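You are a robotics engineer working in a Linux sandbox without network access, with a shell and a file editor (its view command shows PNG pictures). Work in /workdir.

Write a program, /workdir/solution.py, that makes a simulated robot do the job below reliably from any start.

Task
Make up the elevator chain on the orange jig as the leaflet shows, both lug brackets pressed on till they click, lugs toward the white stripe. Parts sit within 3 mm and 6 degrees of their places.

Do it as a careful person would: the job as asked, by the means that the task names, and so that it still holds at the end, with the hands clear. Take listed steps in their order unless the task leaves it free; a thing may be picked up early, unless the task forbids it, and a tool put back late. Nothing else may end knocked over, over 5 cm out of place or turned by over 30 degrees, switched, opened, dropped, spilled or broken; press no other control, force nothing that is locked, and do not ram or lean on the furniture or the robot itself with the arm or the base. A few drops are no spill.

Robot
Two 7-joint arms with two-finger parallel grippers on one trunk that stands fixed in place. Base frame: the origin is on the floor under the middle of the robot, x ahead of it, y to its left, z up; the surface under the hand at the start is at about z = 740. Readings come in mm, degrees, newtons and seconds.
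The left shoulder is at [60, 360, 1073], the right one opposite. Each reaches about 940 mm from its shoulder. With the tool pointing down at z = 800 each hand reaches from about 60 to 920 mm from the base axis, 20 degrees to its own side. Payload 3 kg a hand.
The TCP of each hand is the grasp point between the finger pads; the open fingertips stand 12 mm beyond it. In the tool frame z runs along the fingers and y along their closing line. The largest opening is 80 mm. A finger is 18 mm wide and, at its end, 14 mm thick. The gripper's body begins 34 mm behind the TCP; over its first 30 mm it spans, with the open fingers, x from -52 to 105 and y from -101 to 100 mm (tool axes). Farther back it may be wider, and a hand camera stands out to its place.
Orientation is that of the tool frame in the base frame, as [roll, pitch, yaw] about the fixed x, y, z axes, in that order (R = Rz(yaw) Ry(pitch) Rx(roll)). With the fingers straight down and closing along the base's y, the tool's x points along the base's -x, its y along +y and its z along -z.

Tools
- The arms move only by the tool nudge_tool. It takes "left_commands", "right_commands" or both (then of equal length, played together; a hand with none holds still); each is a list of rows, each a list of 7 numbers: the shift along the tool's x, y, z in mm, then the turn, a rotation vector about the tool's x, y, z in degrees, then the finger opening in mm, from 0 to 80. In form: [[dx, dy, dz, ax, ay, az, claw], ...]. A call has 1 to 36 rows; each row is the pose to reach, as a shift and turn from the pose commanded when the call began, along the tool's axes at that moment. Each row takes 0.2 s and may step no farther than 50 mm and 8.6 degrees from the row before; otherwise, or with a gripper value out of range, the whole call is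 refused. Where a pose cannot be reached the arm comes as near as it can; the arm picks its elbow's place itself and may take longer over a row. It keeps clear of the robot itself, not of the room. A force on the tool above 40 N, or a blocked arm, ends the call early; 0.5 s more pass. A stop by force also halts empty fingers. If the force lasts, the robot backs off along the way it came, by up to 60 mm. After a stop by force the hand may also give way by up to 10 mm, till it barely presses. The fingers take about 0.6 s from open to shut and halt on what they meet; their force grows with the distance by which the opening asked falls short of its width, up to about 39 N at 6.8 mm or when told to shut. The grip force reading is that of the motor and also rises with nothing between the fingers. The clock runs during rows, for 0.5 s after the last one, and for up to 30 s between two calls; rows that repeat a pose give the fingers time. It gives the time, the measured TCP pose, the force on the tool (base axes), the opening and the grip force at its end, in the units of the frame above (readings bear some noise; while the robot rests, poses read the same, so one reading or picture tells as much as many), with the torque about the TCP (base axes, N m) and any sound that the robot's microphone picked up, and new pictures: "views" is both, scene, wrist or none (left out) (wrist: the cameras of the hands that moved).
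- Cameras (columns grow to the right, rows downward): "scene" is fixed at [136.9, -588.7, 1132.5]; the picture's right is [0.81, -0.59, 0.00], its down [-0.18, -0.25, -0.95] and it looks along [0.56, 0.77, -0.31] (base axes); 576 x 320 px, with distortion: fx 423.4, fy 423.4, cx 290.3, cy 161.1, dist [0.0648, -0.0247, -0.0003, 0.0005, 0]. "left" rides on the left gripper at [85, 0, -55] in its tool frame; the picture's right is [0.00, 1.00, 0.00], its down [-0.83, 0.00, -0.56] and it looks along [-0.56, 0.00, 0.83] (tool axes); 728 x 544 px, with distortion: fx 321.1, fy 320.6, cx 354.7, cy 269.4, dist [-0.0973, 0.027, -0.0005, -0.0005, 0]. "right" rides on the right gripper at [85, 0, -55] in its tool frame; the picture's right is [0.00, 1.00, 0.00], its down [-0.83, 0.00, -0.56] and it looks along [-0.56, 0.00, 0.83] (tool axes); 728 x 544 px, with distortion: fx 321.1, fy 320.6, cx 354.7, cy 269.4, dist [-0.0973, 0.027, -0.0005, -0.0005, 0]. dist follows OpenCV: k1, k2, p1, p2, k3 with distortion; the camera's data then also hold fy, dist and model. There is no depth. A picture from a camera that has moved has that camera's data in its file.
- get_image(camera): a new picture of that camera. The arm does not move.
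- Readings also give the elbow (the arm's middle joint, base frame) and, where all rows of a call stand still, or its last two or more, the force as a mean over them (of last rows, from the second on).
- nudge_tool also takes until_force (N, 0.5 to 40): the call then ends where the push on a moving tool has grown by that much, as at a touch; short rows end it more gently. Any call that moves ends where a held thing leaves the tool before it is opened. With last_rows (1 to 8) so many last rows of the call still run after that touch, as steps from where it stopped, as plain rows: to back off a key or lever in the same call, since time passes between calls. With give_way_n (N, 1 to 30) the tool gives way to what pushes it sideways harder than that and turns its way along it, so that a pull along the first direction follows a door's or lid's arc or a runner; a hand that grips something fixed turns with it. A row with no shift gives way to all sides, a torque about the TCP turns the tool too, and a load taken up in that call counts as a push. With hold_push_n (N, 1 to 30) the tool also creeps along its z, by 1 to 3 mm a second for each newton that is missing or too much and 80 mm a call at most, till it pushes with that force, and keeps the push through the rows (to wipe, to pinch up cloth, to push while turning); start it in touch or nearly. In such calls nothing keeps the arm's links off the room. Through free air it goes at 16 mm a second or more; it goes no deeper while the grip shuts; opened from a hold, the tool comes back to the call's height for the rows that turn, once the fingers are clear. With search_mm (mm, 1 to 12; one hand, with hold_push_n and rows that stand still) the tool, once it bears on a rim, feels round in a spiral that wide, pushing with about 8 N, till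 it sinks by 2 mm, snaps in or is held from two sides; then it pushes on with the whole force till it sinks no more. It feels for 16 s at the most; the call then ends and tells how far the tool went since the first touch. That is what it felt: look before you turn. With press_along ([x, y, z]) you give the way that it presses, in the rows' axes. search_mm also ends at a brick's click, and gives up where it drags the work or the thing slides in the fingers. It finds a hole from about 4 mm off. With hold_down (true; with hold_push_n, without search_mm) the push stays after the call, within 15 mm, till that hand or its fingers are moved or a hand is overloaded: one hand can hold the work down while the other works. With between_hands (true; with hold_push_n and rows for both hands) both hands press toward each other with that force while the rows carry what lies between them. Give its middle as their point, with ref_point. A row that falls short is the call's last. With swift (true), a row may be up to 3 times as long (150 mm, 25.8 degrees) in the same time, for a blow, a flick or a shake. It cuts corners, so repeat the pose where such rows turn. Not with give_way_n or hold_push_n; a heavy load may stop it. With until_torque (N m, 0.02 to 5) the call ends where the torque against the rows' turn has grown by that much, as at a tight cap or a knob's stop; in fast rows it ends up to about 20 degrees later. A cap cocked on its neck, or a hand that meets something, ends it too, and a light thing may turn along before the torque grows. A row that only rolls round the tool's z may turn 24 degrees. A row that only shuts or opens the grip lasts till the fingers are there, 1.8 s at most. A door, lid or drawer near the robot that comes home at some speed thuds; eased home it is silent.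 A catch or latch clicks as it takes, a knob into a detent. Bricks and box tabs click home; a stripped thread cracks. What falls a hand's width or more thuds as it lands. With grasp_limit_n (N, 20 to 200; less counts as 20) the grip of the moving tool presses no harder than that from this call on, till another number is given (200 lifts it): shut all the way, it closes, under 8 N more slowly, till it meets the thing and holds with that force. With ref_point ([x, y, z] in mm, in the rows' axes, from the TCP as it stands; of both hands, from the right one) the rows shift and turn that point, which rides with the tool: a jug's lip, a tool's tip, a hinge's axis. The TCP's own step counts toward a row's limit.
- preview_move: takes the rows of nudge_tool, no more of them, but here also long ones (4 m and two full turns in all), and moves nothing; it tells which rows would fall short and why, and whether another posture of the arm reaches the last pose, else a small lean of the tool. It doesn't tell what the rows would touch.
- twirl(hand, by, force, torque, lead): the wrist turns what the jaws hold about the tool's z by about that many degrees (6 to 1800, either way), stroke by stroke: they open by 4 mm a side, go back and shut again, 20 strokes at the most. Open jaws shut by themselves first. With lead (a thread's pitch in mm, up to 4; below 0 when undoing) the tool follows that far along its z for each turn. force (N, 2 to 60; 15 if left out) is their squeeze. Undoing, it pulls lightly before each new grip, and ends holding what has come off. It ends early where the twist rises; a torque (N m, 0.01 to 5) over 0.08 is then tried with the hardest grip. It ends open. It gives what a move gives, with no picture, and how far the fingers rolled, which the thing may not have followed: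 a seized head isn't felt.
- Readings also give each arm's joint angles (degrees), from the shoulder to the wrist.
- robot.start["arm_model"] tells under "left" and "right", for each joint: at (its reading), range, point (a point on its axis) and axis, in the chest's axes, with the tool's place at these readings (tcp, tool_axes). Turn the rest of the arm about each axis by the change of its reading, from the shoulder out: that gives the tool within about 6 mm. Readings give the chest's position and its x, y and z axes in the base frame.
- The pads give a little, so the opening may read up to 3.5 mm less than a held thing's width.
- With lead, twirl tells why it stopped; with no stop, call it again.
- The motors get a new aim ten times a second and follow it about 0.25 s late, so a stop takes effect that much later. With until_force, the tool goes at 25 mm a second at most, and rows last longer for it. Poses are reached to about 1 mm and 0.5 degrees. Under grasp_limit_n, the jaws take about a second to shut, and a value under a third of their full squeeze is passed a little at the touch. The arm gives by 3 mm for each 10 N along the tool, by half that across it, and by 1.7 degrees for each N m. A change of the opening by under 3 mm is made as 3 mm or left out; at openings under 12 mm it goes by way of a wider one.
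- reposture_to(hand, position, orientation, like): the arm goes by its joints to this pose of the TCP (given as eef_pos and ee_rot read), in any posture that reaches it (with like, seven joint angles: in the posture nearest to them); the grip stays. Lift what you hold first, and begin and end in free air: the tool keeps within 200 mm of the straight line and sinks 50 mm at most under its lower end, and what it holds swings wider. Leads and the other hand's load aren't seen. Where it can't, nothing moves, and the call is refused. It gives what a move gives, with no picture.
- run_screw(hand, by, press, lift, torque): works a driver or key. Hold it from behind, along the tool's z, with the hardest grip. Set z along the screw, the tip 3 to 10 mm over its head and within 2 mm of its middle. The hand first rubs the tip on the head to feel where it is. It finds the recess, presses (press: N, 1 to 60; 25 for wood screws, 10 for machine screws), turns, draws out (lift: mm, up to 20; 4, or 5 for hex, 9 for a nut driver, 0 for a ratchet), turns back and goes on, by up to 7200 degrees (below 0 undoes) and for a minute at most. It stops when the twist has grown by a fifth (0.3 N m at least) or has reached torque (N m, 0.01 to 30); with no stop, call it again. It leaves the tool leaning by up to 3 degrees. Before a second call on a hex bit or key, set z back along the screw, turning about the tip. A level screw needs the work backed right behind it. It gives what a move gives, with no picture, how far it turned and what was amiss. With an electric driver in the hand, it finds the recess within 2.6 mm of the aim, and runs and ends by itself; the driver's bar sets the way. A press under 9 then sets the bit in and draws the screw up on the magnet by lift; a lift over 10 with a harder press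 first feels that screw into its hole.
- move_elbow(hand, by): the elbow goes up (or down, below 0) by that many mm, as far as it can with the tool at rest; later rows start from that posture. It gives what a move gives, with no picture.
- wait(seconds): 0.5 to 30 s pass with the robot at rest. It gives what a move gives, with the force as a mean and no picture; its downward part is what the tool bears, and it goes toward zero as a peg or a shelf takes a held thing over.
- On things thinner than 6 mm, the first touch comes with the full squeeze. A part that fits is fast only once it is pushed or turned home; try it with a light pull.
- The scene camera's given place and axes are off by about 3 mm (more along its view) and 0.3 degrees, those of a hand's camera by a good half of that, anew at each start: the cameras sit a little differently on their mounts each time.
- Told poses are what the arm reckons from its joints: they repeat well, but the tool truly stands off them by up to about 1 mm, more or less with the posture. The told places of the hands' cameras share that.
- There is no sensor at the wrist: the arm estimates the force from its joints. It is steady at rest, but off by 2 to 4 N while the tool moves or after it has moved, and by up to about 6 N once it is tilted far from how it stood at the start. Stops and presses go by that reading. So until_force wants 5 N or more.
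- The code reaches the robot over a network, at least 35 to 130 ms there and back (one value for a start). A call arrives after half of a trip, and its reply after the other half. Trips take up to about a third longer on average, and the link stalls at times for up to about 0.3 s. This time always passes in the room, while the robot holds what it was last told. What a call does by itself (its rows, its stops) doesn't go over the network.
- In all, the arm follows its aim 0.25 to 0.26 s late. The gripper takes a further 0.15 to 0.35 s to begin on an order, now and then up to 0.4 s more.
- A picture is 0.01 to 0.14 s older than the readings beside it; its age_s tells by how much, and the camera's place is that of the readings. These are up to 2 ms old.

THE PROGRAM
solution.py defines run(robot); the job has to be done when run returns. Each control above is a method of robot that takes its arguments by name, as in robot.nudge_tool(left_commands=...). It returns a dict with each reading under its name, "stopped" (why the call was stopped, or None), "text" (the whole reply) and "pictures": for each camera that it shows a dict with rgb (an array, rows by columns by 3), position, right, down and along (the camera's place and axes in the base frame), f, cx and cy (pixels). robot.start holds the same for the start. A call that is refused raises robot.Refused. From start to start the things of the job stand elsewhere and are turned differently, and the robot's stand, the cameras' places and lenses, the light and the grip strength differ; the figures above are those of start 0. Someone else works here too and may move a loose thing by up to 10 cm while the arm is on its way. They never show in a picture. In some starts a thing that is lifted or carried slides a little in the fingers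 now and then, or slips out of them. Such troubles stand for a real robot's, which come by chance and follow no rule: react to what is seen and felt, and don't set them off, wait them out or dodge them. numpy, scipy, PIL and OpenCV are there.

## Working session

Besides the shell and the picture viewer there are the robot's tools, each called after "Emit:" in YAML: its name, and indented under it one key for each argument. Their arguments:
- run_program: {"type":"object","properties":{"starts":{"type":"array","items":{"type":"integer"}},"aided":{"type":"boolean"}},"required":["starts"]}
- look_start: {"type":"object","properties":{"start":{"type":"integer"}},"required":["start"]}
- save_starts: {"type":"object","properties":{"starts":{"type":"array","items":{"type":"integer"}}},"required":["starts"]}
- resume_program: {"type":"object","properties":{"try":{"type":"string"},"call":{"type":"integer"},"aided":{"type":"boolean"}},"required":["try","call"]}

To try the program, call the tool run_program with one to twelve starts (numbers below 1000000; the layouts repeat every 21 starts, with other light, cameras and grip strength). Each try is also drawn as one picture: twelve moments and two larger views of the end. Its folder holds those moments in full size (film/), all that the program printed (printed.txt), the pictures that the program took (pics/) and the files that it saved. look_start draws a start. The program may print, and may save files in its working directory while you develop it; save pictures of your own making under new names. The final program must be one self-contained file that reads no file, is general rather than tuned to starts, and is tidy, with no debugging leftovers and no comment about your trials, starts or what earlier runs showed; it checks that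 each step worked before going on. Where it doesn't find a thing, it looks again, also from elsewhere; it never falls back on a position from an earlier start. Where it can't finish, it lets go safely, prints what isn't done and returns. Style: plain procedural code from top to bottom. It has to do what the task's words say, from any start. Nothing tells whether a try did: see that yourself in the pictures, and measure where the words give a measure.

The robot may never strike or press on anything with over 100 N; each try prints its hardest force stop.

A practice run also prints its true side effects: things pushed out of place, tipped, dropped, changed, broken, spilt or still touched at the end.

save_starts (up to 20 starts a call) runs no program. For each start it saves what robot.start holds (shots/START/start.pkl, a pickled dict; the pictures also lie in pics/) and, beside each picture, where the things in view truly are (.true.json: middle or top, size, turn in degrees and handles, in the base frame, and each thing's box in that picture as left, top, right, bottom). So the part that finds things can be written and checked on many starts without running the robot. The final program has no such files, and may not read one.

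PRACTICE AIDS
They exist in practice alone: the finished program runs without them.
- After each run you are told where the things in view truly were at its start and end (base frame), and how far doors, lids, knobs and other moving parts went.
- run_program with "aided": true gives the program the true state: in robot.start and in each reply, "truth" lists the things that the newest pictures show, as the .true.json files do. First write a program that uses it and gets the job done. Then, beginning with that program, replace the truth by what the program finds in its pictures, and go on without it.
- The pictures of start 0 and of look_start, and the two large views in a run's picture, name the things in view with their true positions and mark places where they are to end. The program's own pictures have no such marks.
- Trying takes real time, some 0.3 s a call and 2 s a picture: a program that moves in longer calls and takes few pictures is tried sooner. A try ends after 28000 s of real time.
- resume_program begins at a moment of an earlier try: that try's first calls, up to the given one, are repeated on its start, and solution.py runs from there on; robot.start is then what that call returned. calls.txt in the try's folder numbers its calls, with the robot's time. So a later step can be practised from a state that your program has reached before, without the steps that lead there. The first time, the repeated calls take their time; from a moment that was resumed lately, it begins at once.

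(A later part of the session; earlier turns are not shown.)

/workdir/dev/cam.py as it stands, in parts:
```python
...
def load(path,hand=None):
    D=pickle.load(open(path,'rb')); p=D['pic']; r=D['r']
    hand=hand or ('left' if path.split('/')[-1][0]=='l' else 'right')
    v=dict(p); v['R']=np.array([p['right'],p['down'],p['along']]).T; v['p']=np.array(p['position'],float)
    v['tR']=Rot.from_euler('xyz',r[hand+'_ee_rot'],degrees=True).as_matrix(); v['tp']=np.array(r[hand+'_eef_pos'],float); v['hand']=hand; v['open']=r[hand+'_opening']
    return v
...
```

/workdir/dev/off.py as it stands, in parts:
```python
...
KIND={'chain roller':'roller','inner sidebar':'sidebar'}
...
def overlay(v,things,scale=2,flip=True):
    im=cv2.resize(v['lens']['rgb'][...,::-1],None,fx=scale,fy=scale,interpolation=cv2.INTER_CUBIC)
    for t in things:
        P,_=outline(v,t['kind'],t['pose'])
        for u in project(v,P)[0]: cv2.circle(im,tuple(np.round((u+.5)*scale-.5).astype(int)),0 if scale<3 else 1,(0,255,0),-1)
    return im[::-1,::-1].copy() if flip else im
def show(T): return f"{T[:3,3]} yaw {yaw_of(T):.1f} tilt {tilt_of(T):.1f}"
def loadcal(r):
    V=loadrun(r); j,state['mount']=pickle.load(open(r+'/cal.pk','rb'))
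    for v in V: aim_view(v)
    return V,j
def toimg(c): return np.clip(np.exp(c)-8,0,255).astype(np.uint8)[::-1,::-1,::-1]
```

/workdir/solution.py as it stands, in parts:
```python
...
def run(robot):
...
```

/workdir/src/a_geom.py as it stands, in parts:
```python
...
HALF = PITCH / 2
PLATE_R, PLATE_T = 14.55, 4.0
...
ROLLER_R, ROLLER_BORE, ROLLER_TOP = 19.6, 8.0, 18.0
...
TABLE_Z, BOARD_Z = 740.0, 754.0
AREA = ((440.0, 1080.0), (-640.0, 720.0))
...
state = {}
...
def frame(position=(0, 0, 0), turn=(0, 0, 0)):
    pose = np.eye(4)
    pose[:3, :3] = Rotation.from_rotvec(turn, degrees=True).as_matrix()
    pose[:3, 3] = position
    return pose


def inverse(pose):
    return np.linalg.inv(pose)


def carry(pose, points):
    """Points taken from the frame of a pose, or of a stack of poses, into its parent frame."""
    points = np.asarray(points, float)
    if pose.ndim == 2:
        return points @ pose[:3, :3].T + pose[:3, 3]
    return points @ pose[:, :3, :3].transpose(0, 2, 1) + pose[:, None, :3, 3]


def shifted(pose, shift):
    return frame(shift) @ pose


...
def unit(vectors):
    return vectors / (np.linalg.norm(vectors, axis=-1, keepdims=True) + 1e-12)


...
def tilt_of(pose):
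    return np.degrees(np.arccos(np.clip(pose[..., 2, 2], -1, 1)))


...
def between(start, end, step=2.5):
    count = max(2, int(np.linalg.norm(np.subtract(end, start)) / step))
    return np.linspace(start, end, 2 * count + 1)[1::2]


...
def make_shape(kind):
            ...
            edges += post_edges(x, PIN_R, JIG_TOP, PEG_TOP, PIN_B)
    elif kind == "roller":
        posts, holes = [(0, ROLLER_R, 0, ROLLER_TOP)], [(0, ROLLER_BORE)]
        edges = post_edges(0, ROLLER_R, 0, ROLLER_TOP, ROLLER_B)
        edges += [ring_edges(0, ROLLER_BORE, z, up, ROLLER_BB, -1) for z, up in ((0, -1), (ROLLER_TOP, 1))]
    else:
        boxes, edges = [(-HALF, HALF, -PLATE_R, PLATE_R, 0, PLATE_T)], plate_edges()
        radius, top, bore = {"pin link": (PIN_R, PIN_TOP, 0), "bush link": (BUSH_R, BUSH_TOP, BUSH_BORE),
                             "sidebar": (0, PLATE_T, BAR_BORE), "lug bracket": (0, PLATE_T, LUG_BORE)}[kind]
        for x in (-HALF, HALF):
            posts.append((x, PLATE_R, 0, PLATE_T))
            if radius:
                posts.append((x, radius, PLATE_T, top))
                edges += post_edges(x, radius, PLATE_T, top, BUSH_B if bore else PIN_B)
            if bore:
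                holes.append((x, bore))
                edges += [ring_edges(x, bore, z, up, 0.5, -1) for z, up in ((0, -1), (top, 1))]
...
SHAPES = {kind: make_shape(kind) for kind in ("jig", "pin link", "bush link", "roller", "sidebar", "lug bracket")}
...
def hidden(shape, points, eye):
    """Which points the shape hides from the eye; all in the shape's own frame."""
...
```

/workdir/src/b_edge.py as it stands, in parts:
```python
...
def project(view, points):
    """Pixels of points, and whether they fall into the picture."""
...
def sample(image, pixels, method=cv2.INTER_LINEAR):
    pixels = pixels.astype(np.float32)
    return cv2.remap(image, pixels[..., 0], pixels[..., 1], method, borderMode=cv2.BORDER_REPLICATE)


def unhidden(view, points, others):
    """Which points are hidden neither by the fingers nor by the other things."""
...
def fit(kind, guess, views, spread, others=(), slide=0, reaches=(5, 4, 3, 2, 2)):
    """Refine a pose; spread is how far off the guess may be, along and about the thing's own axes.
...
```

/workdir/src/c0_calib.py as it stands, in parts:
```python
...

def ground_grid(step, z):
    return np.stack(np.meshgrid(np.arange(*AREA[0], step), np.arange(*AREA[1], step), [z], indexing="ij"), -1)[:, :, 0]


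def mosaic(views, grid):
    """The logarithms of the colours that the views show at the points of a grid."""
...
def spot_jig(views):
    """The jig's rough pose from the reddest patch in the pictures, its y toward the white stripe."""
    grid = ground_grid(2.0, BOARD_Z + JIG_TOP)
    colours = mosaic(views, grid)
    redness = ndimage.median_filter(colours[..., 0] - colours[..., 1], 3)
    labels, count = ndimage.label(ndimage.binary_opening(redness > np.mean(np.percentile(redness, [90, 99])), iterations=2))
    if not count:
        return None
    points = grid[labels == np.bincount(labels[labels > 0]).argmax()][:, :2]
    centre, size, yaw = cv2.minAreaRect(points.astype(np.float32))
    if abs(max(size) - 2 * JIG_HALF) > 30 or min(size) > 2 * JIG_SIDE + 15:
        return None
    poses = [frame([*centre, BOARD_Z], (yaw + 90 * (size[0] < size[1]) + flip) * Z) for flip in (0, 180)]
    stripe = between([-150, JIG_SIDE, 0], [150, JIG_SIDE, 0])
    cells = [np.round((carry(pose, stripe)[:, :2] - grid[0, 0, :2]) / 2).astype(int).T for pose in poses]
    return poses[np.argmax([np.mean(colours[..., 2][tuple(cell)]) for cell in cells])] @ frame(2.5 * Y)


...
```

View /workdir/pics/sheet.png

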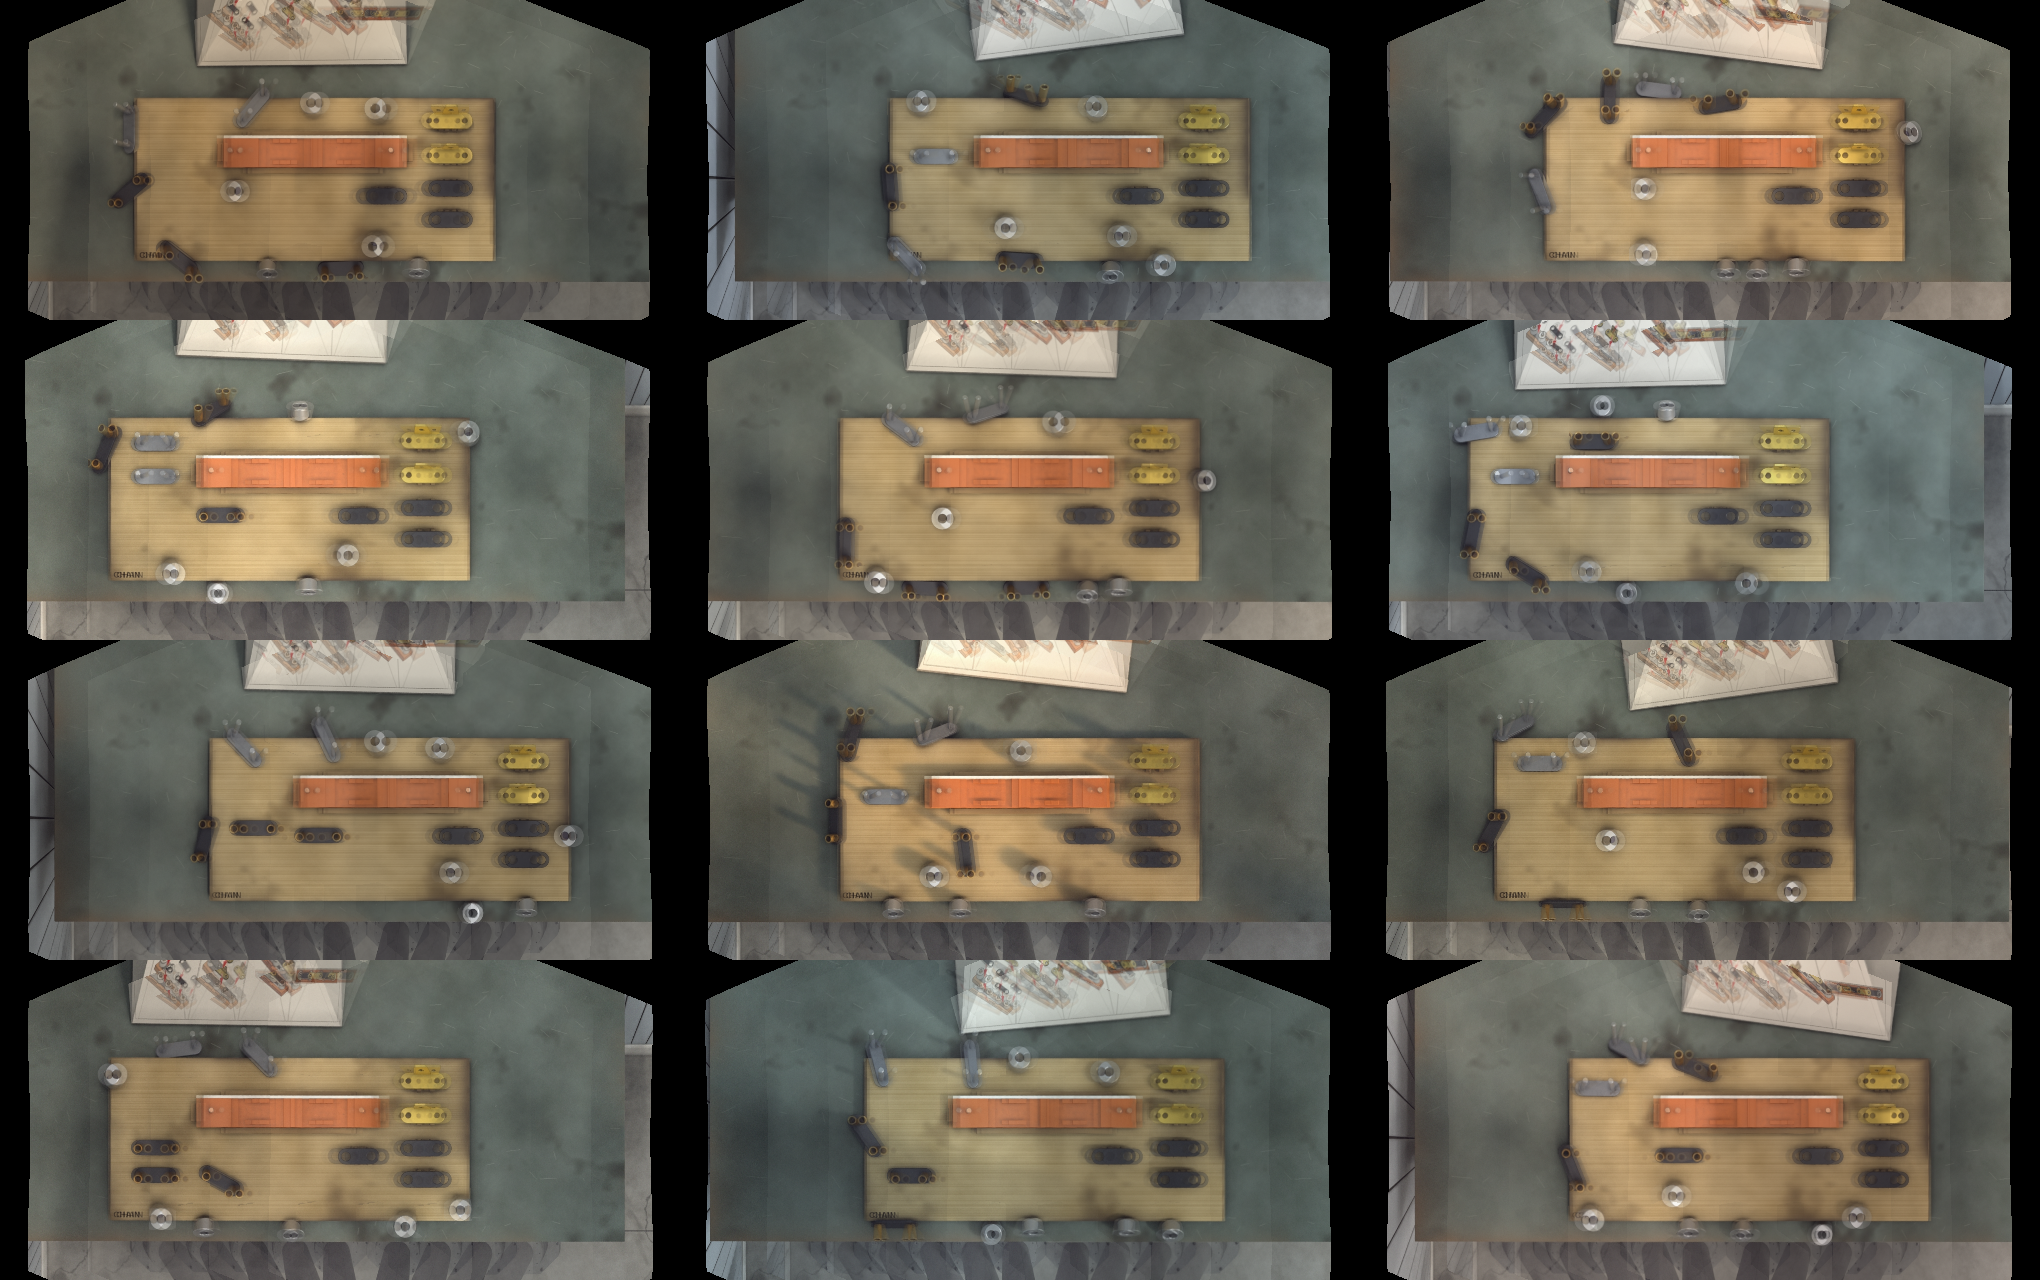

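```bash
cd /workdir; sed -i 's/^BAR_BORE, LUG_BORE, PLATE_B.*/&\nBOARD = (-360.0, 360.0, -205.0, 105.0, -14.0, 0.0)\nRACK_TOP = 12.0/' src/a_geom.py
cat > src/c1_find.py <<'E'
# ---------------------------------------------------------------- finding the loose parts

def edge_maps(view):
    """For each of eight directions, how clear an edge runs that way near each pixel, at half size."""
    if "maps" not in view:
        small = cv2.resize(view["image"], None, fx=0.5, fy=0.5, interpolation=cv2.INTER_AREA)
        dx, dy = (cv2.Sobel(small, cv2.CV_32F, k, 1 - k) / 8 for k in (1, 0))
        slopes = [np.linalg.norm(dy * np.cos(a) - dx * np.sin(a), axis=2) for a in np.arange(8) * np.pi / 8]
        clear = [np.maximum(slopes[k] - slopes[k - 4], 0) ** 2 for k in range(8)]
        view["maps"] = np.array([cv2.GaussianBlur(c / (c + 0.3 ** 2), (0, 0), 1.0) for c in clear], np.float32)
    return view["maps"]


def scan(kind, poses, views):
    """How well the views bear out the upper rims of a part at each of many poses."""
    shape = SHAPES[kind]
    rows = shape["edges"][shape["edges"][:, 5] > 0.9]
    rows = rows[~hidden(shape, rows[:, :3] + 1.5 * (rows[:, 3:6] + rows[:, 6:9]), 1e4 * Z)]
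    rows = rows[np.linspace(0, len(rows) - 1, 40).astype(int)]
    points = rows[:, :3] + rows[:, 9:10] * rows[:, 6:9]
    points = np.vstack([points, points + np.cross(rows[:, 3:6], rows[:, 6:9])])
    total, seen = np.zeros(len(poses)), np.full(len(poses), 0.1)
    for view in views:
        middles = poses[:, :3, 3]
        weight = unit(view["eye"] - middles)[:, 2] ** 4 * project(view, middles)[1] * unhidden(view, middles, ())
        chosen = np.flatnonzero(weight > 0.25)
        for some in np.array_split(chosen, len(chosen) // 500 + 1):
            pixels, inside = project(view, carry(poses[some], points))
            along = pixels[:, 40:] - pixels[:, :40]
            way = np.round(np.arctan2(along[..., 1], along[..., 0]) * 8 / np.pi).astype(int) % 8
            cells = (pixels[:, :40] * inside[:, :40, None] / 2 + 0.25).astype(int)
            total[some] += weight[some] * np.mean(edge_maps(view)[way, cells[..., 1], cells[..., 0]] * inside[:, :40], 1)
            seen[some] += weight[some] * np.mean(inside, 1)
    return total / seen


def resting_poses(kind, places):
    """Poses, at every turn, of a part that lies on the board, leans on its edge, lies beside it or is racked."""
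    yaws = {"roller": [0.0], "lug bracket": np.arange(0, 360, 7.5)}.get(kind, np.arange(0, 180, 7.5))
    places, yaws = np.repeat(places, len(yaws), 0), np.tile(yaws, len(places))
    local = carry(inverse(state["jig"]), places)[:, :2]
    beyond = (local - np.clip(local, BOARD[0:4:2], BOARD[1:4:2])) @ state["jig"][:3, :2].T
    gap, outward = np.linalg.norm(beyond, axis=1), unit(beyond)
    spin = Rotation.from_rotvec(yaws[:, None] * Z, degrees=True)
    extent = ROLLER_R if kind == "roller" else PLATE_R + HALF * abs((spin.apply(X) * outward).sum(1))
    tilt = np.zeros(len(places))
    for _ in range(4):
        tilt = np.arctan2(BOARD_Z - TABLE_Z, gap + extent * np.cos(tilt)) * (gap > 0) * (gap < extent)
    poses = np.tile(np.eye(4), (len(places), 1, 1))
    poses[:, :3, :3] = (Rotation.from_rotvec(np.cross(Z, outward) * tilt[:, None]) * spin).as_matrix()
    poses[:, :2, 3] = places[:, :2]
    poses[:, 2, 3] = np.where(gap > 0, TABLE_Z + extent * np.sin(tilt), BOARD_Z)
    return np.concatenate([poses, shifted(poses[gap == 0], RACK_TOP * Z)])


def odd_places(views):
    """Places whose colour stands out from the wood or table around them."""
    grid = ground_grid(3.0, BOARD_Z + PLATE_T)
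    colours = mosaic(views, grid)
    picture = np.clip(colours * 45, 0, 255).astype(np.uint8)
    oddness = ndimage.uniform_filter(np.linalg.norm(picture - cv2.medianBlur(picture, 35).astype(float), axis=2), 5)
    local = carry(inverse(state["jig"]), grid.reshape(-1, 3)).reshape(grid.shape)[..., :2]
    near = (colours[..., 0] > 0) & (abs(local - np.clip(local, BOARD[0:4:2], BOARD[1:4:2])) < [130, 70]).all(-1)
    return grid[near & (oddness > np.percentile(oddness[near], 72))]


def overlap(first, second):
    """Whether two parts would take up the same room."""
    spines = [carry(part["pose"], between(-HALF * X, HALF * X, 8) * (part["kind"] != "roller") + 2 * Z) for part in (first, second)]
    return np.linalg.norm(spines[0][:, None] - spines[1], axis=2).min() < 22


def find_parts(views, wanted, known):
    """Look through the views for the wanted numbers of parts, apart from the known ones."""
    places = odd_places(views)
    candidates = []
    for kind, number in wanted.items():
        poses = resting_poses(kind, places)
        scores = scan(kind, poses, views)
        tried = 0
        while tried < number + 4 and scores.max() > 0.15:
            guess = poses[scores.argmax()]
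            s0=scores.max()
            scores[np.linalg.norm(poses[:, :2, 3] - guess[:2, 3], axis=1) < 14] = 0
            if any(overlap({"kind": kind, "pose": guess}, part) for part in known + [c for c in candidates if c["kind"] == kind and c["quality"] > 0.6]):
                continue
            tried += 1
            near = [view for view in views if unit(view["eye"] - guess[:3, 3])[2] > 0.65]
            pose, quality, count = fit(kind, guess, near, (4, 4, 4, 10, 10, 6))
            candidates.append({"kind": kind, "pose": pose, "quality": quality, "count": count, "s0": s0})
    state["cands"]=candidates
    found = []
    for part in sorted(candidates, key=lambda c: -c["quality"]):
        room = sum(other["kind"] == part["kind"] for other in found) < wanted[part["kind"]]
        if room and part["quality"] > 0.45 and not any(overlap(part, other) for other in known + found):
            found.append(part)
    return found


E
cat >> dev/off.py <<'E'
WANT={"pin link":2,"bush link":3,"roller":6,"sidebar":3,"lug bracket":2}
def nearest(T,p):
    c=carry(p['pose'],SHAPES[p['kind']]['middle']); T=[t for t in T if 'board' not in t['name']]
    t=min(T,key=lambda t:np.linalg.norm(c-t['centre'])); return t,c-t['centre']
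E
cat > dev/t_find.py <<'E'
exec(open('/workdir/dev/off.py').read())
for r in sorted(glob.glob('runs/007_*')):
    if len(sys.argv)>1 and r.split('start')[1] not in sys.argv[1:]: continue
    V,state['jig']=loadcal(r); far=[v for v in V if v['tool'][2,3]>900]; T=pickle.load(open(r+'/truth.pkl','rb'))
    t0=time.time(); F=find_parts(far,WANT,[]); dt=time.time()-t0
    good=[];bad=[]
    for p in state['cands']:
        t,d=nearest(T,p); ok=KIND.get(t['name'],t['name'])==p['kind'] and np.linalg.norm(d)<3 and abs(tilt_of(p['pose'])-t['tilt'])<5
        (good if ok else bad).append(p); p['ok']=ok
        if not ok and any(p is f for f in F): print('   WRONG',p['kind'],show(p['pose']),f"{p['quality']:.2f}",t['name'],d,t['tilt'])
    print(r,len(F),sum(f['ok'] for f in F),f'{dt:.1f}s good',*[f"{p['kind'][:3]}{p['quality']:.2f}/{p['s0']:.2f}" for p in sorted(good,key=lambda p:p['quality'])[:4]],'| bad',*[f"{p['kind'][:3]}>{nearest(T,p)[0]['name'][:7] if np.linalg.norm(nearest(T,p)[1])<25 else '-'}{p['quality']:.2f}/{p['s0']:.2f}" for p in sorted(bad,key=lambda p:-p['quality'])[:4]],flush=True)
    pickle.dump(F,open(r+'/found.pk','wb'))
E
python3 dev/t_find.py 0 8 15
```

```text
runs/007_start0 14 14 180.5s good rol0.58/0.69 rol0.63/0.74 rol0.63/0.43 lug0.64/0.60 | bad pin>bush li0.61/0.48 sid>bush li0.58/0.50 sid>bush li0.55/0.44 pin>inner s0.52/0.52
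runs/007_start15 15 15 156.2s good pin0.64/0.58 lug0.67/0.59 lug0.68/0.57 rol0.68/0.65 | bad sid>bush li0.55/0.53 lug>pin lin0.53/0.51 bus>inner s0.53/0.46 bus>inner s0.52/0.50
runs/007_start8 13 13 139.5s good lug0.59/0.50 lug0.64/0.51 rol0.66/0.46 rol0.67/0.43 | bad sid>bush li0.65/0.53 pin>bush li0.59/0.53 lug>bush li0.53/0.46 bus>inner s0.50/0.47
```

```bash
cd /workdir; cat > dev/t_prof.py <<'E'
exec(open('/workdir/dev/off.py').read())
import cProfile,pstats
r='runs/007_start0'
V,state['jig']=loadcal(r); far=[v for v in V if v['tool'][2,3]>900]
p=odd_places(far); print(len(p))
im=toimg(mosaic(far,ground_grid(1.0,758))).copy()
for q in p: im[int(1079-q[0]),int(719-q[1])]=(0,255,0)
cv2.imwrite('pics/sheet.png',im)
cProfile.run("find_parts(far,{'pin link':2},[])",'/tmp/prof')
pstats.Stats('/tmp/prof').sort_stats('tottime').print_stats(8)
E
python3 dev/t_prof.py | cut -c1-150; uptime
```

```text
13734
Thu Dec 24 13:17:08 2026    /tmp/prof

         292728 function calls in 36.303 seconds

   Ordered by: internal time
   List reduced from 239 to 8 due to restriction <8>

   ncalls  tottime  percall  cumtime  percall filename:lineno(function)
     7360    9.645    0.001    9.672    0.001 src/a_geom.py:53(carry)
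     3413    7.553    0.002   13.607    0.004 src/b_edge.py:16(project)
        1    5.730    5.730   32.792   32.792 src/c1_find.py:14(scan)
     5172    5.018    0.001    5.018    0.001 src/a_geom.py:228(slab)
        1    1.431    1.431    1.749    1.749 src/c1_find.py:37(resting_poses)
     7860    1.025    0.000    1.025    0.000 {method 'reduce' of 'numpy.ufunc' objects}
      269    1.024    0.004    6.550    0.024 src/a_geom.py:223(hidden)


 13:17:08 up 48 min,  0 users,  load average: 1.07, 1.03, 0.73
```

View /workdir/pics/sheet.png

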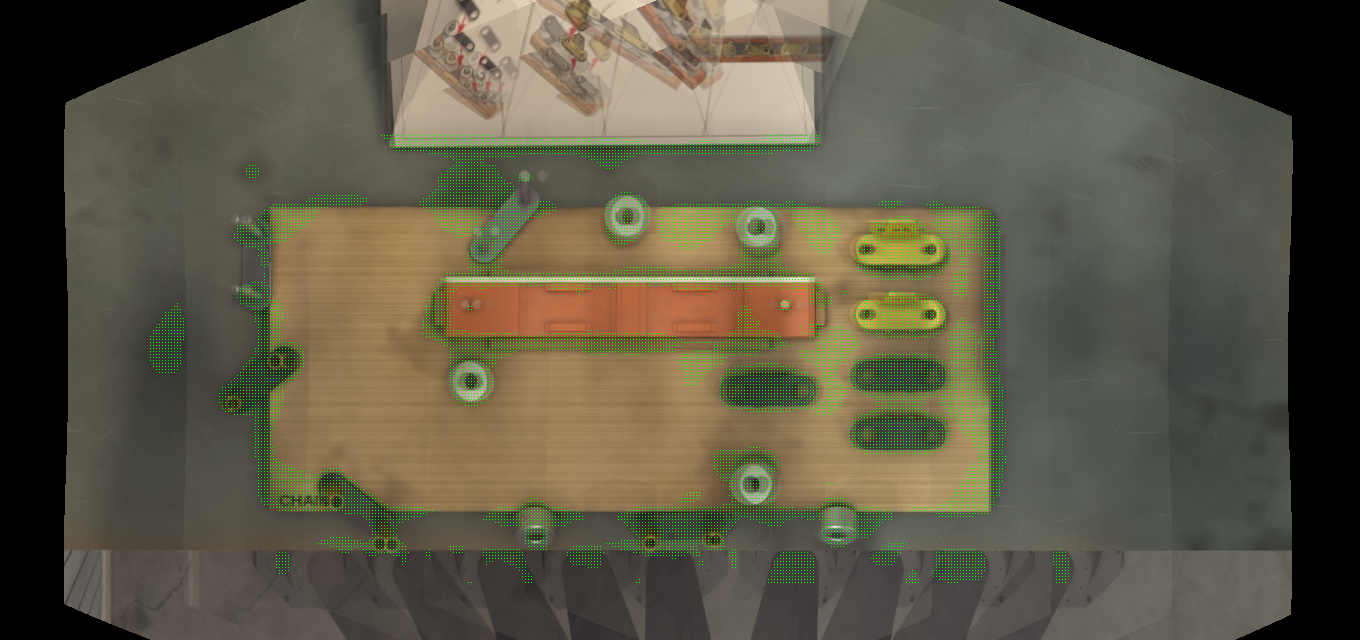

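```bash
cd /workdir; python3 - <<'E'
s=open('src/c1_find.py').read()
a=s.index('def edge_maps'); b=s.index('def overlap')
s=s[:a]+'''LEVELS = np.arange(TABLE_Z + 3, TABLE_Z + 60, 4.0)


def edge_volume(views):
    """For each of eight directions, each level and each ground cell, how clear an edge the views show there."""
    grid = ground_grid(BOARD_Z)
    volume, seen = np.zeros((8, len(LEVELS), *grid.shape[:2]), np.float32), np.full(grid.shape[:2], 0.03, np.float32)
    for view in views:
        steep = unit(view["eye"] - grid)[..., 2] * project(view, grid)[1]
        for window in ndimage.find_objects((steep > 0.7).astype(int)):
            patch = grid[window]
            free = unhidden(view, patch.reshape(-1, 3), ()).reshape(patch.shape[:2]) & (steep[window] > 0)
            weight = (ndimage.binary_erosion(free, iterations=3) * steep[window] ** 6).astype(np.float32)
            seen[window] += weight
            image = cv2.GaussianBlur(view["image"], (0, 0), 0.8)
            for level, z in enumerate(LEVELS):
                flat = sample(image, project(view, patch + (z - BOARD_Z) * Z)[0])
                dx, dy = (cv2.Sobel(flat, cv2.CV_32F, k, 1 - k) / 8 for k in (0, 1))
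                even, odd = (dy * dy - dx * dx) @ np.ones(3, np.float32), (-2 * dx * dy) @ np.ones(3, np.float32)
                strength = np.hypot(even, odd) + 0.3 ** 2
                for way in range(8):
                    turn = np.float32(way * np.pi / 4)
                    clear = np.maximum(even * np.cos(turn) + odd * np.sin(turn), 0) / strength
                    volume[way, level][window] += weight * clear ** 3
    return volume / seen


def resting_poses(kind, places, yaw):
    """Poses of a part that lies on the board, leans on its edge, lies beside it or is racked."""
    local = carry(inverse(state["jig"]), places)[:, :2]
    beyond = (local - np.clip(local, BOARD[0:4:2], BOARD[1:4:2])) @ state["jig"][:3, :2].T
    gap, outward, spin = np.linalg.norm(beyond, axis=1), unit(beyond), frame(turn=yaw * Z)
    extent = ROLLER_R if kind == "roller" else PLATE_R + HALF * abs(outward @ spin[:3, 0])
    tilt = np.zeros(len(places))
    for _ in range(4):
        tilt = np.arctan2(BOARD_Z - TABLE_Z, gap + extent * np.cos(tilt)) * (gap > 0) * (gap < extent)
    poses = np.tile(spin, (len(places), 1, 1))
    leaning = tilt > 0
    poses[leaning, :3, :3] = Rotation.from_rotvec((np.cross(Z, outward) * tilt[:, None])[leaning]).as_matrix() @ spin[:3, :3]
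    poses[:, :2, 3] = places[:, :2]
    poses[:, 2, 3] = np.where(gap > 0, TABLE_Z + extent * np.sin(tilt), BOARD_Z)
    return np.concatenate([poses, shifted(poses[gap == 0], RACK_TOP * Z)]).astype(np.float32)


def scan(kind, volume, places):
    """The poses of a part whose upper rims fit the edge volume best, at each place, and their scores."""
    shape = SHAPES[kind]
    rows = shape["edges"][shape["edges"][:, 5] > 0.9]
    rows = rows[~hidden(shape, rows[:, :3] + 1.5 * (rows[:, 3:6] + rows[:, 6:9]), 1e4 * Z)]
    rows = rows[np.linspace(0, len(rows) - 1, 48).astype(int)]
    points = np.c_[rows[:, :3] + rows[:, 9:10] * rows[:, 6:9], np.ones(len(rows))].astype(np.float32)
    directions = np.degrees(np.arctan2(rows[:, 7], rows[:, 6])) + 90
    to_cells = np.array([[0, 0, 0.25, 0.5 - LEVELS[0] / 4], [1 / CELL, 0, 0, 0.5 - AREA[0][0] / CELL],
                         [0, 1 / CELL, 0, 0.5 - AREA[1][0] / CELL]], np.float32)
    best = scores = None
    for yaw in np.arange(0, {"roller": 1, "lug bracket": 360}.get(kind, 180), 7.5):
        poses = resting_poses(kind, places, yaw)
        cells = ((to_cells @ poses).transpose(1, 0, 2).reshape(-1, 4) @ points.T).astype(np.int32).reshape(3, len(poses), -1)
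        ways = np.round((directions + yaw) / 22.5).astype(np.int32) % 8
        score = volume.take(((ways * len(LEVELS) + np.minimum(cells[0], len(LEVELS) - 1)) * volume.shape[2] + cells[1]) * volume.shape[3] + cells[2]).mean(1)
        if best is None:
            best, scores = poses, score
        best[score > scores], scores = poses[score > scores], np.maximum(score, scores)
    return best.astype(float), scores


'''+s[b:]
s=s.replace('''    places = odd_places(views)
''','''    volume = edge_volume(views)
    grid = ground_grid(BOARD_Z)
    local = carry(inverse(state["jig"]), grid.reshape(-1, 3)).reshape(grid.shape)[..., :2]
    busy = ndimage.uniform_filter(volume[:, 3:7].max((0, 1)), 21) > 0.08
    busy &= (abs(local - np.clip(local, BOARD[0:4:2], BOARD[1:4:2])) < [130, 65]).all(-1)
    busy &= np.indices(busy.shape).sum(0) % 2 == 0
    places = grid[busy]
''').replace('''        poses = resting_poses(kind, places)
        scores = scan(kind, poses, views)
''','''        poses, scores = scan(kind, volume, places)
''')
open('src/c1_find.py','w').write(s)
s=open('src/c0_calib.py').read()
s=s.replace('''def ground_grid(step, z):
    return np.stack(np.meshgrid(np.arange(*AREA[0], step), np.arange(*AREA[1], step)''','''def ground_grid(z):
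    return np.stack(np.meshgrid(np.arange(*AREA[0], CELL), np.arange(*AREA[1], CELL)''').replace('ground_grid(2.0, ','ground_grid(').replace('grid[0, 0, :2]) / 2)','grid[0, 0, :2]) / CELL)')
open('src/c0_calib.py','w').write(s)
E
sed -i 's/^AREA = .*/AREA, CELL = ((440.0, 1080.0), (-640.0, 720.0)), 2.0/' src/a_geom.py
cat > dev/t_prof.py <<'E'
exec(open('/workdir/dev/off.py').read())
import cProfile,pstats
r='runs/007_start0'
V,state['jig']=loadcal(r); far=[v for v in V if v['tool'][2,3]>900]
vol=edge_volume(far); a=vol[:,4].max(0); b=ndimage.uniform_filter(vol[:,3:7].max((0,1)),21)
cv2.imwrite('pics/sheet.png',cv2.resize(np.vstack([a[::-1,::-1]*255,(b[::-1,::-1]*400+60*(b[::-1,::-1]>.08))]).clip(0,255).astype(np.uint8),None,fx=2,fy=2))
cProfile.run("find_parts(far,{'pin link':2},[])",'/tmp/prof')
pstats.Stats('/tmp/prof').sort_stats('tottime').print_stats(8)
E
python3 dev/t_prof.py | cut -c1-150
```

```text
Thu Dec 24 13:17:58 2026    /tmp/prof

         104450 function calls in 7.146 seconds

   Ordered by: internal time
   List reduced from 214 to 8 due to restriction <8>

   ncalls  tottime  percall  cumtime  percall filename:lineno(function)
        1    2.736    2.736    4.832    4.832 src/c1_find.py:6(edge_volume)
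        1    0.592    0.592    1.805    1.805 src/c1_find.py:47(scan)
      384    0.582    0.002    1.070    0.003 src/b_edge.py:16(project)
      480    0.435    0.001    0.435    0.001 {remap}
     1179    0.430    0.000    0.431    0.000 src/a_geom.py:53(carry)
       24    0.362    0.015    0.362    0.015 {method 'take' of 'numpy.ndarray' objects}
     2044    0.348    0.000    0.348    0.000 {method 'astype' of 'numpy.ndarray' objects}
       24    0.240    0.010    0.461    0.019 src/c1_find.py:30(resting_poses)
```

View /workdir/pics/sheet.png

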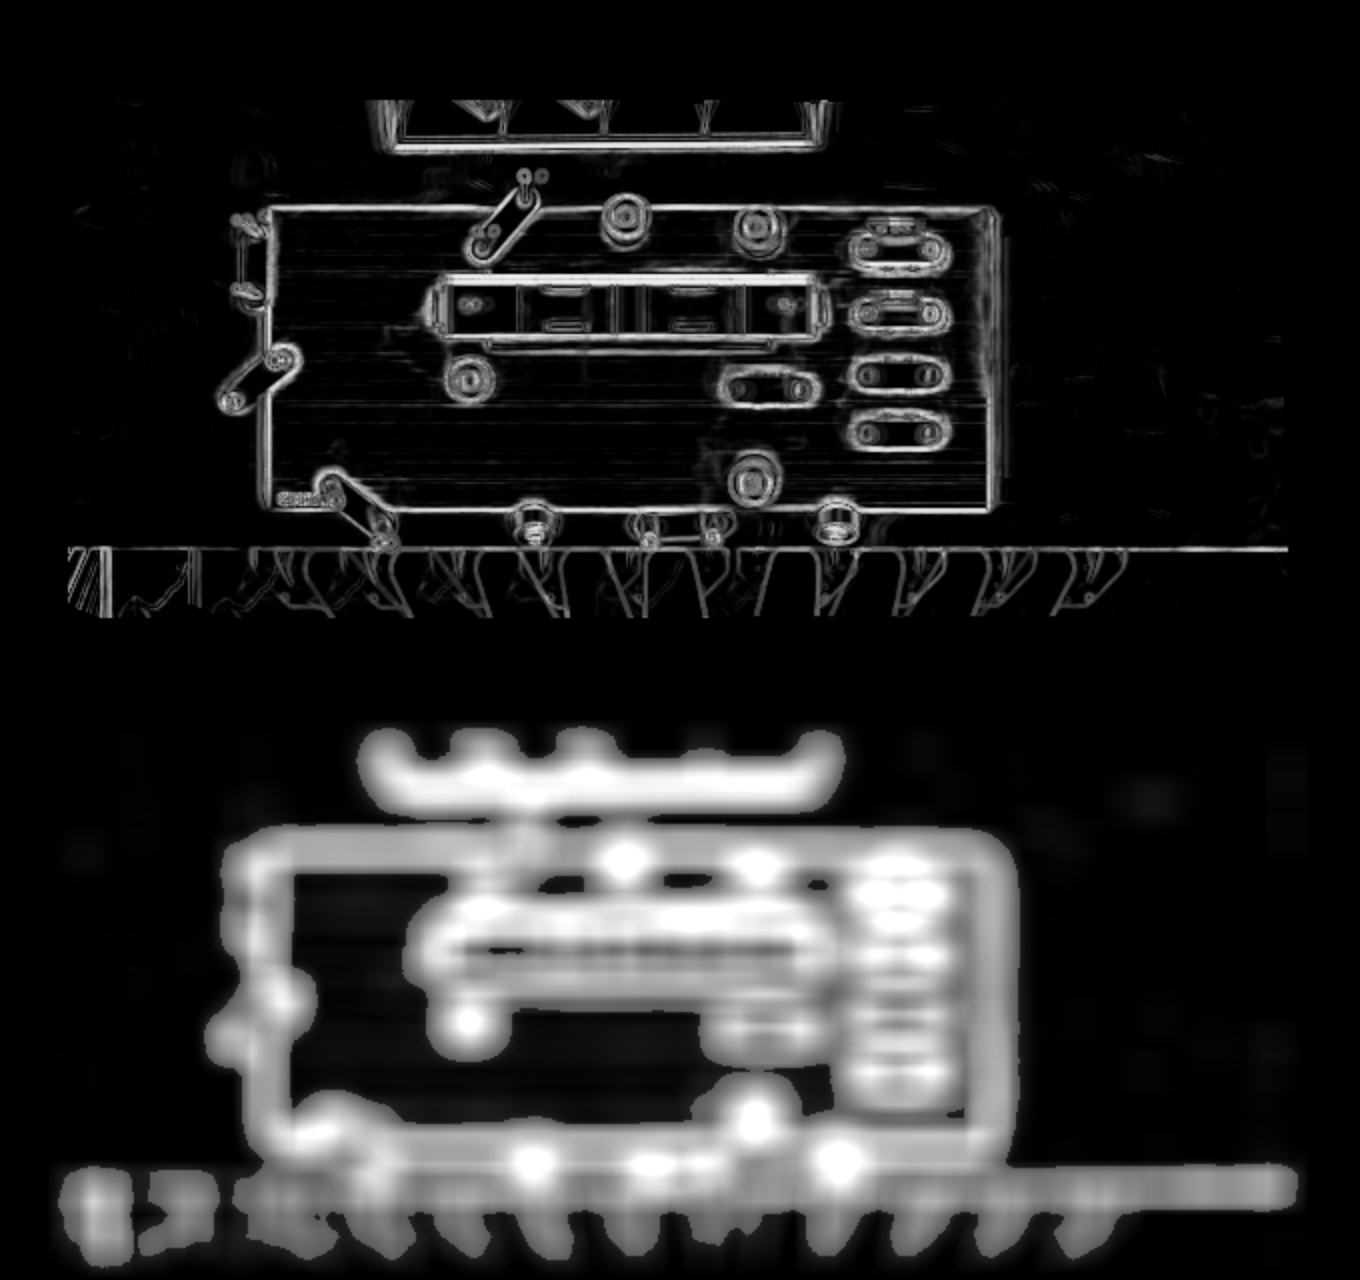

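```bash
cd /workdir; export OMP_NUM_THREADS=1 OPENBLAS_NUM_THREADS=1; (python3 dev/t_find.py 0 1 3 4 6 8 > /tmp/a.txt &  python3 dev/t_find.py 9 10 11 12 15 18 > /tmp/b.txt; wait); cat /tmp/a.txt /tmp/b.txt
```

```text
runs/007_start0 14 14 28.1s good rol0.58/0.74 rol0.63/0.33 rol0.63/0.79 lug0.64/0.58 | bad pin>bush li0.61/0.40 sid>bush li0.58/0.37 bus>inner s0.53/0.43 pin>inner s0.52/0.46
runs/007_start1 14 14 20.9s good lug0.64/0.54 lug0.66/0.48 rol0.68/0.75 pin0.68/0.50 | bad sid>bush li0.56/0.45 pin>bush li0.56/0.44 bus>inner s0.54/0.43 sid>pin lin0.53/0.44
runs/007_start3 14 14 21.9s good rol0.68/0.40 rol0.70/0.76 sid0.70/0.58 rol0.71/0.83 | bad sid>bush li0.60/0.57 lug>pin lin0.58/0.51 sid>pin lin0.56/0.45 pin>bush li0.56/0.51
runs/007_start4 14 14 16.7s good rol0.63/0.84 lug0.66/0.50 rol0.69/0.84 lug0.70/0.48 | bad sid>bush li0.62/0.44 sid>bush li0.58/0.48 bus>inner s0.55/0.41 bus>inner s0.54/0.38
runs/007_start6 15 15 17.8s good pin0.63/0.45 lug0.64/0.50 lug0.66/0.56 rol0.68/0.78 | bad sid>bush li0.63/0.56 sid>bush li0.62/0.47 bus>inner s0.55/0.40 pin>inner s0.53/0.45
runs/007_start8 13 13 18.4s good lug0.64/0.45 rol0.66/0.36 rol0.67/0.31 rol0.68/0.45 | bad sid>bush li0.65/0.53 pin>bush li0.58/0.45 sid>pin lin0.54/0.40 bus>inner s0.50/0.40
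runs/007_start10 15 15 25.5s good lug0.66/0.53 rol0.67/0.83 lug0.67/0.56 rol0.69/0.82 | bad bus>inner s0.56/0.46 bus>inner s0.56/0.44 sid>bush li0.55/0.47 pin>inner s0.54/0.49
runs/007_start11 14 14 25.9s good lug0.64/0.49 pin0.64/0.51 lug0.66/0.59 rol0.70/0.83 | bad pin>bush li0.63/0.55 sid>bush li0.62/0.60 bus>inner s0.55/0.41 sid>pin lin0.53/0.43
runs/007_start12 15 15 19.3s good lug0.63/0.47 lug0.67/0.56 rol0.67/0.76 bus0.68/0.43 | bad sid>pin lin0.61/0.35 sid>bush li0.54/0.38 bus>inner s0.51/0.40 bus>inner s0.50/0.41
runs/007_start15 16 16 15.8s good pin0.64/0.52 lug0.67/0.60 lug0.68/0.51 rol0.68/0.76 | bad sid>bush li0.55/0.47 sid>bush li0.55/0.47 bus>inner s0.54/0.40 bus>inner s0.52/0.41
runs/007_start18 15 15 17.5s good lug0.66/0.59 rol0.66/0.77 lug0.70/0.55 rol0.70/0.82 | bad pin>bush li0.65/0.58 sid>bush li0.63/0.57 pin>bush li0.61/0.52 lug>bush li0.56/0.56
runs/007_start9 14 14 22.1s good rol0.66/0.37 lug0.66/0.53 lug0.67/0.57 bus0.68/0.46 | bad sid>bush li0.64/0.56 pin>bush li0.63/0.54 lug>bush li0.56/0.56 sid>bush li0.54/0.47
```

```bash
cd /workdir; cat > dev/t_miss.py <<'E'
exec(open('/workdir/dev/off.py').read())
ims=[]
for r in sorted(glob.glob('runs/007_*')):
    V,state['jig']=loadcal(r); far=[v for v in V if v['tool'][2,3]>900]; T=pickle.load(open(r+'/truth.pkl','rb')); F=pickle.load(open(r+'/found.pk','rb'))
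    for t in T:
        if 'board' in t['name'] or any(nearest(T,f)[0] is t for f in F): continue
        k=KIND.get(t['name'],t['name']); c=np.array(t['centre'],float)
        g=c+np.stack(np.meshgrid(np.arange(-15,15,.5),np.arange(-15,15,.5),[0]),-1).reshape(-1,3)
        P=resting_poses(k,g,t['yaw']).astype(float); P=P[np.argmin(np.linalg.norm(carry(P,[SHAPES[k]['middle']])[:,0]-c,axis=1)+.1*abs(tilt_of(P)-t['tilt']))]
        near=sorted([v for v in far if unit(v['eye']-c)[2]>.65],key=lambda v:-unit(v['eye']-c)[2]); p,q,n=fit(k,P,near,(4,4,4,10,10,6))
        print(r,k,c,t['tilt'],'|',show(P),'|',show(p),round(q,2),n)
        v=near[0]; u=(project(v,c)[0]*3).astype(int); im=np.pad(overlay(v,[dict(kind=k,pose=p)],3,False),((200,200),(200,200),(0,0))); ims.append(im[u[1]+50:u[1]+350,u[0]+50:u[0]+350])
while len(ims)%5: ims.append(0*ims[0])
cv2.imwrite('pics/sheet.png',np.vstack([np.hstack(ims[i:i+5]) for i in range(0,len(ims),5)]))
E
python3 dev/t_miss.py
```

```text
runs/007_start0 pin link [816. 469. 764.] 34 | [816.  458.5 748.1] yaw -0.0 tilt 33.8 | [816.16 458.52 748.45] yaw 0.3 tilt 33.6 0.64 440
runs/007_start0 pin link [855. 215. 773.] 0 | [855. 215. 754.] yaw -41.0 tilt 0.0 | [855.27 214.85 753.63] yaw -40.8 tilt 0.1 0.69 520
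runs/007_start1 pin link [576. 269. 773.] 0 | [576. 269. 754.] yaw 43.0 tilt 0.0 | [575.81 268.71 753.47] yaw 43.5 tilt 0.3 0.75 583
runs/007_start1 bush link [883.  31. 765.] 27 | [876.5   31.   753.29] yaw -112.3 tilt 28.4 | [877.08  30.68 752.71] yaw -115.1 tilt 26.0 0.73 655
runs/007_start10 pin link [895. 122. 759.] 0 | [895. 122. 740.] yaw -98.0 tilt 0.0 | [895.79 121.84 739.69] yaw -97.1 tilt 0.6 0.68 565
runs/007_start11 pin link [825. 410. 773.] 0 | [825. 410. 754.] yaw -90.0 tilt 0.0 | [825.44 409.56 753.99] yaw -90.0 tilt 0.5 0.74 535
runs/007_start11 bush link [890. 296. 764.] 18 | [885.5  296.   750.65] yaw -53.4 tilt 18.2 | [886.09 295.87 751.23] yaw -52.1 tilt 17.4 0.7 667
runs/007_start12 pin link [891. 105. 768.] 22 | [883.5  105.   750.55] yaw 111.3 tilt 23.0 | [884.35 105.32 750.59] yaw 113.0 tilt 21.4 0.61 546
runs/007_start18 pin link [855. 231. 773.] 0 | [855. 231. 754.] yaw 44.0 tilt 0.0 | [855.02 231.58 753.77] yaw 43.7 tilt 0.1 0.7 542
runs/007_start3 lug bracket [ 825. -230.  781.] 0 | [ 825. -230.  766.] yaw -90.0 tilt 0.0 | [ 824.94 -230.38  766.28] yaw -90.6 tilt 1.4 0.59 738
runs/007_start3 lug bracket [ 763. -230.  781.] 0 | [ 763. -230.  766.] yaw -90.0 tilt 0.0 | [ 762.93 -230.33  766.24] yaw -90.4 tilt 0.7 0.63 750
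runs/007_start4 pin link [900. 410. 767.] 15 | [895.   410.   748.44] yaw 121.0 tilt 15.6 | [894.93 410.96 748.6 ] yaw 122.6 tilt 15.0 0.67 557
runs/007_start4 bush link [550. 314. 760.] 38 | [558.5  314.   748.93] yaw 90.0 tilt 37.8 | [557.99 313.7  748.47] yaw 90.0 tilt 36.9 0.71 641
runs/007_start6 pin link [874. 202. 773.] 0 | [874. 202. 754.] yaw -136.0 tilt 0.0 | [874.38 201.12 754.17] yaw -136.1 tilt 0.4 0.72 527
runs/007_start8 pin link [864. 324. 773.] 0 | [864. 324. 754.] yaw 15.0 tilt 0.0 | [864.23 323.29 753.19] yaw 14.9 tilt 0.3 0.73 520
runs/007_start8 bush link [550. 291. 760.] 37 | [558.   291.   748.75] yaw 90.0 tilt 36.9 | [558.22 290.81 749.48] yaw 89.4 tilt 38.0 0.61 654
runs/007_start8 lug bracket [ 825. -280.  781.] 0 | [ 825. -280.  766.] yaw -90.0 tilt 0.0 | [ 824.69 -280.23  766.06] yaw -90.6 tilt 1.0 0.59 620
runs/007_start9 pin link [816. 244. 773.] 0 | [816. 244. 754.] yaw -91.0 tilt 0.0 | [815.99 244.24 753.53] yaw -90.6 tilt 0.4 0.63 654
runs/007_start9 pin link [894. 182. 768.] 17 | [888.   182.   749.87] yaw 57.3 tilt 17.8 | [887.9  182.81 749.68] yaw 57.0 tilt 17.0 0.51 543
```

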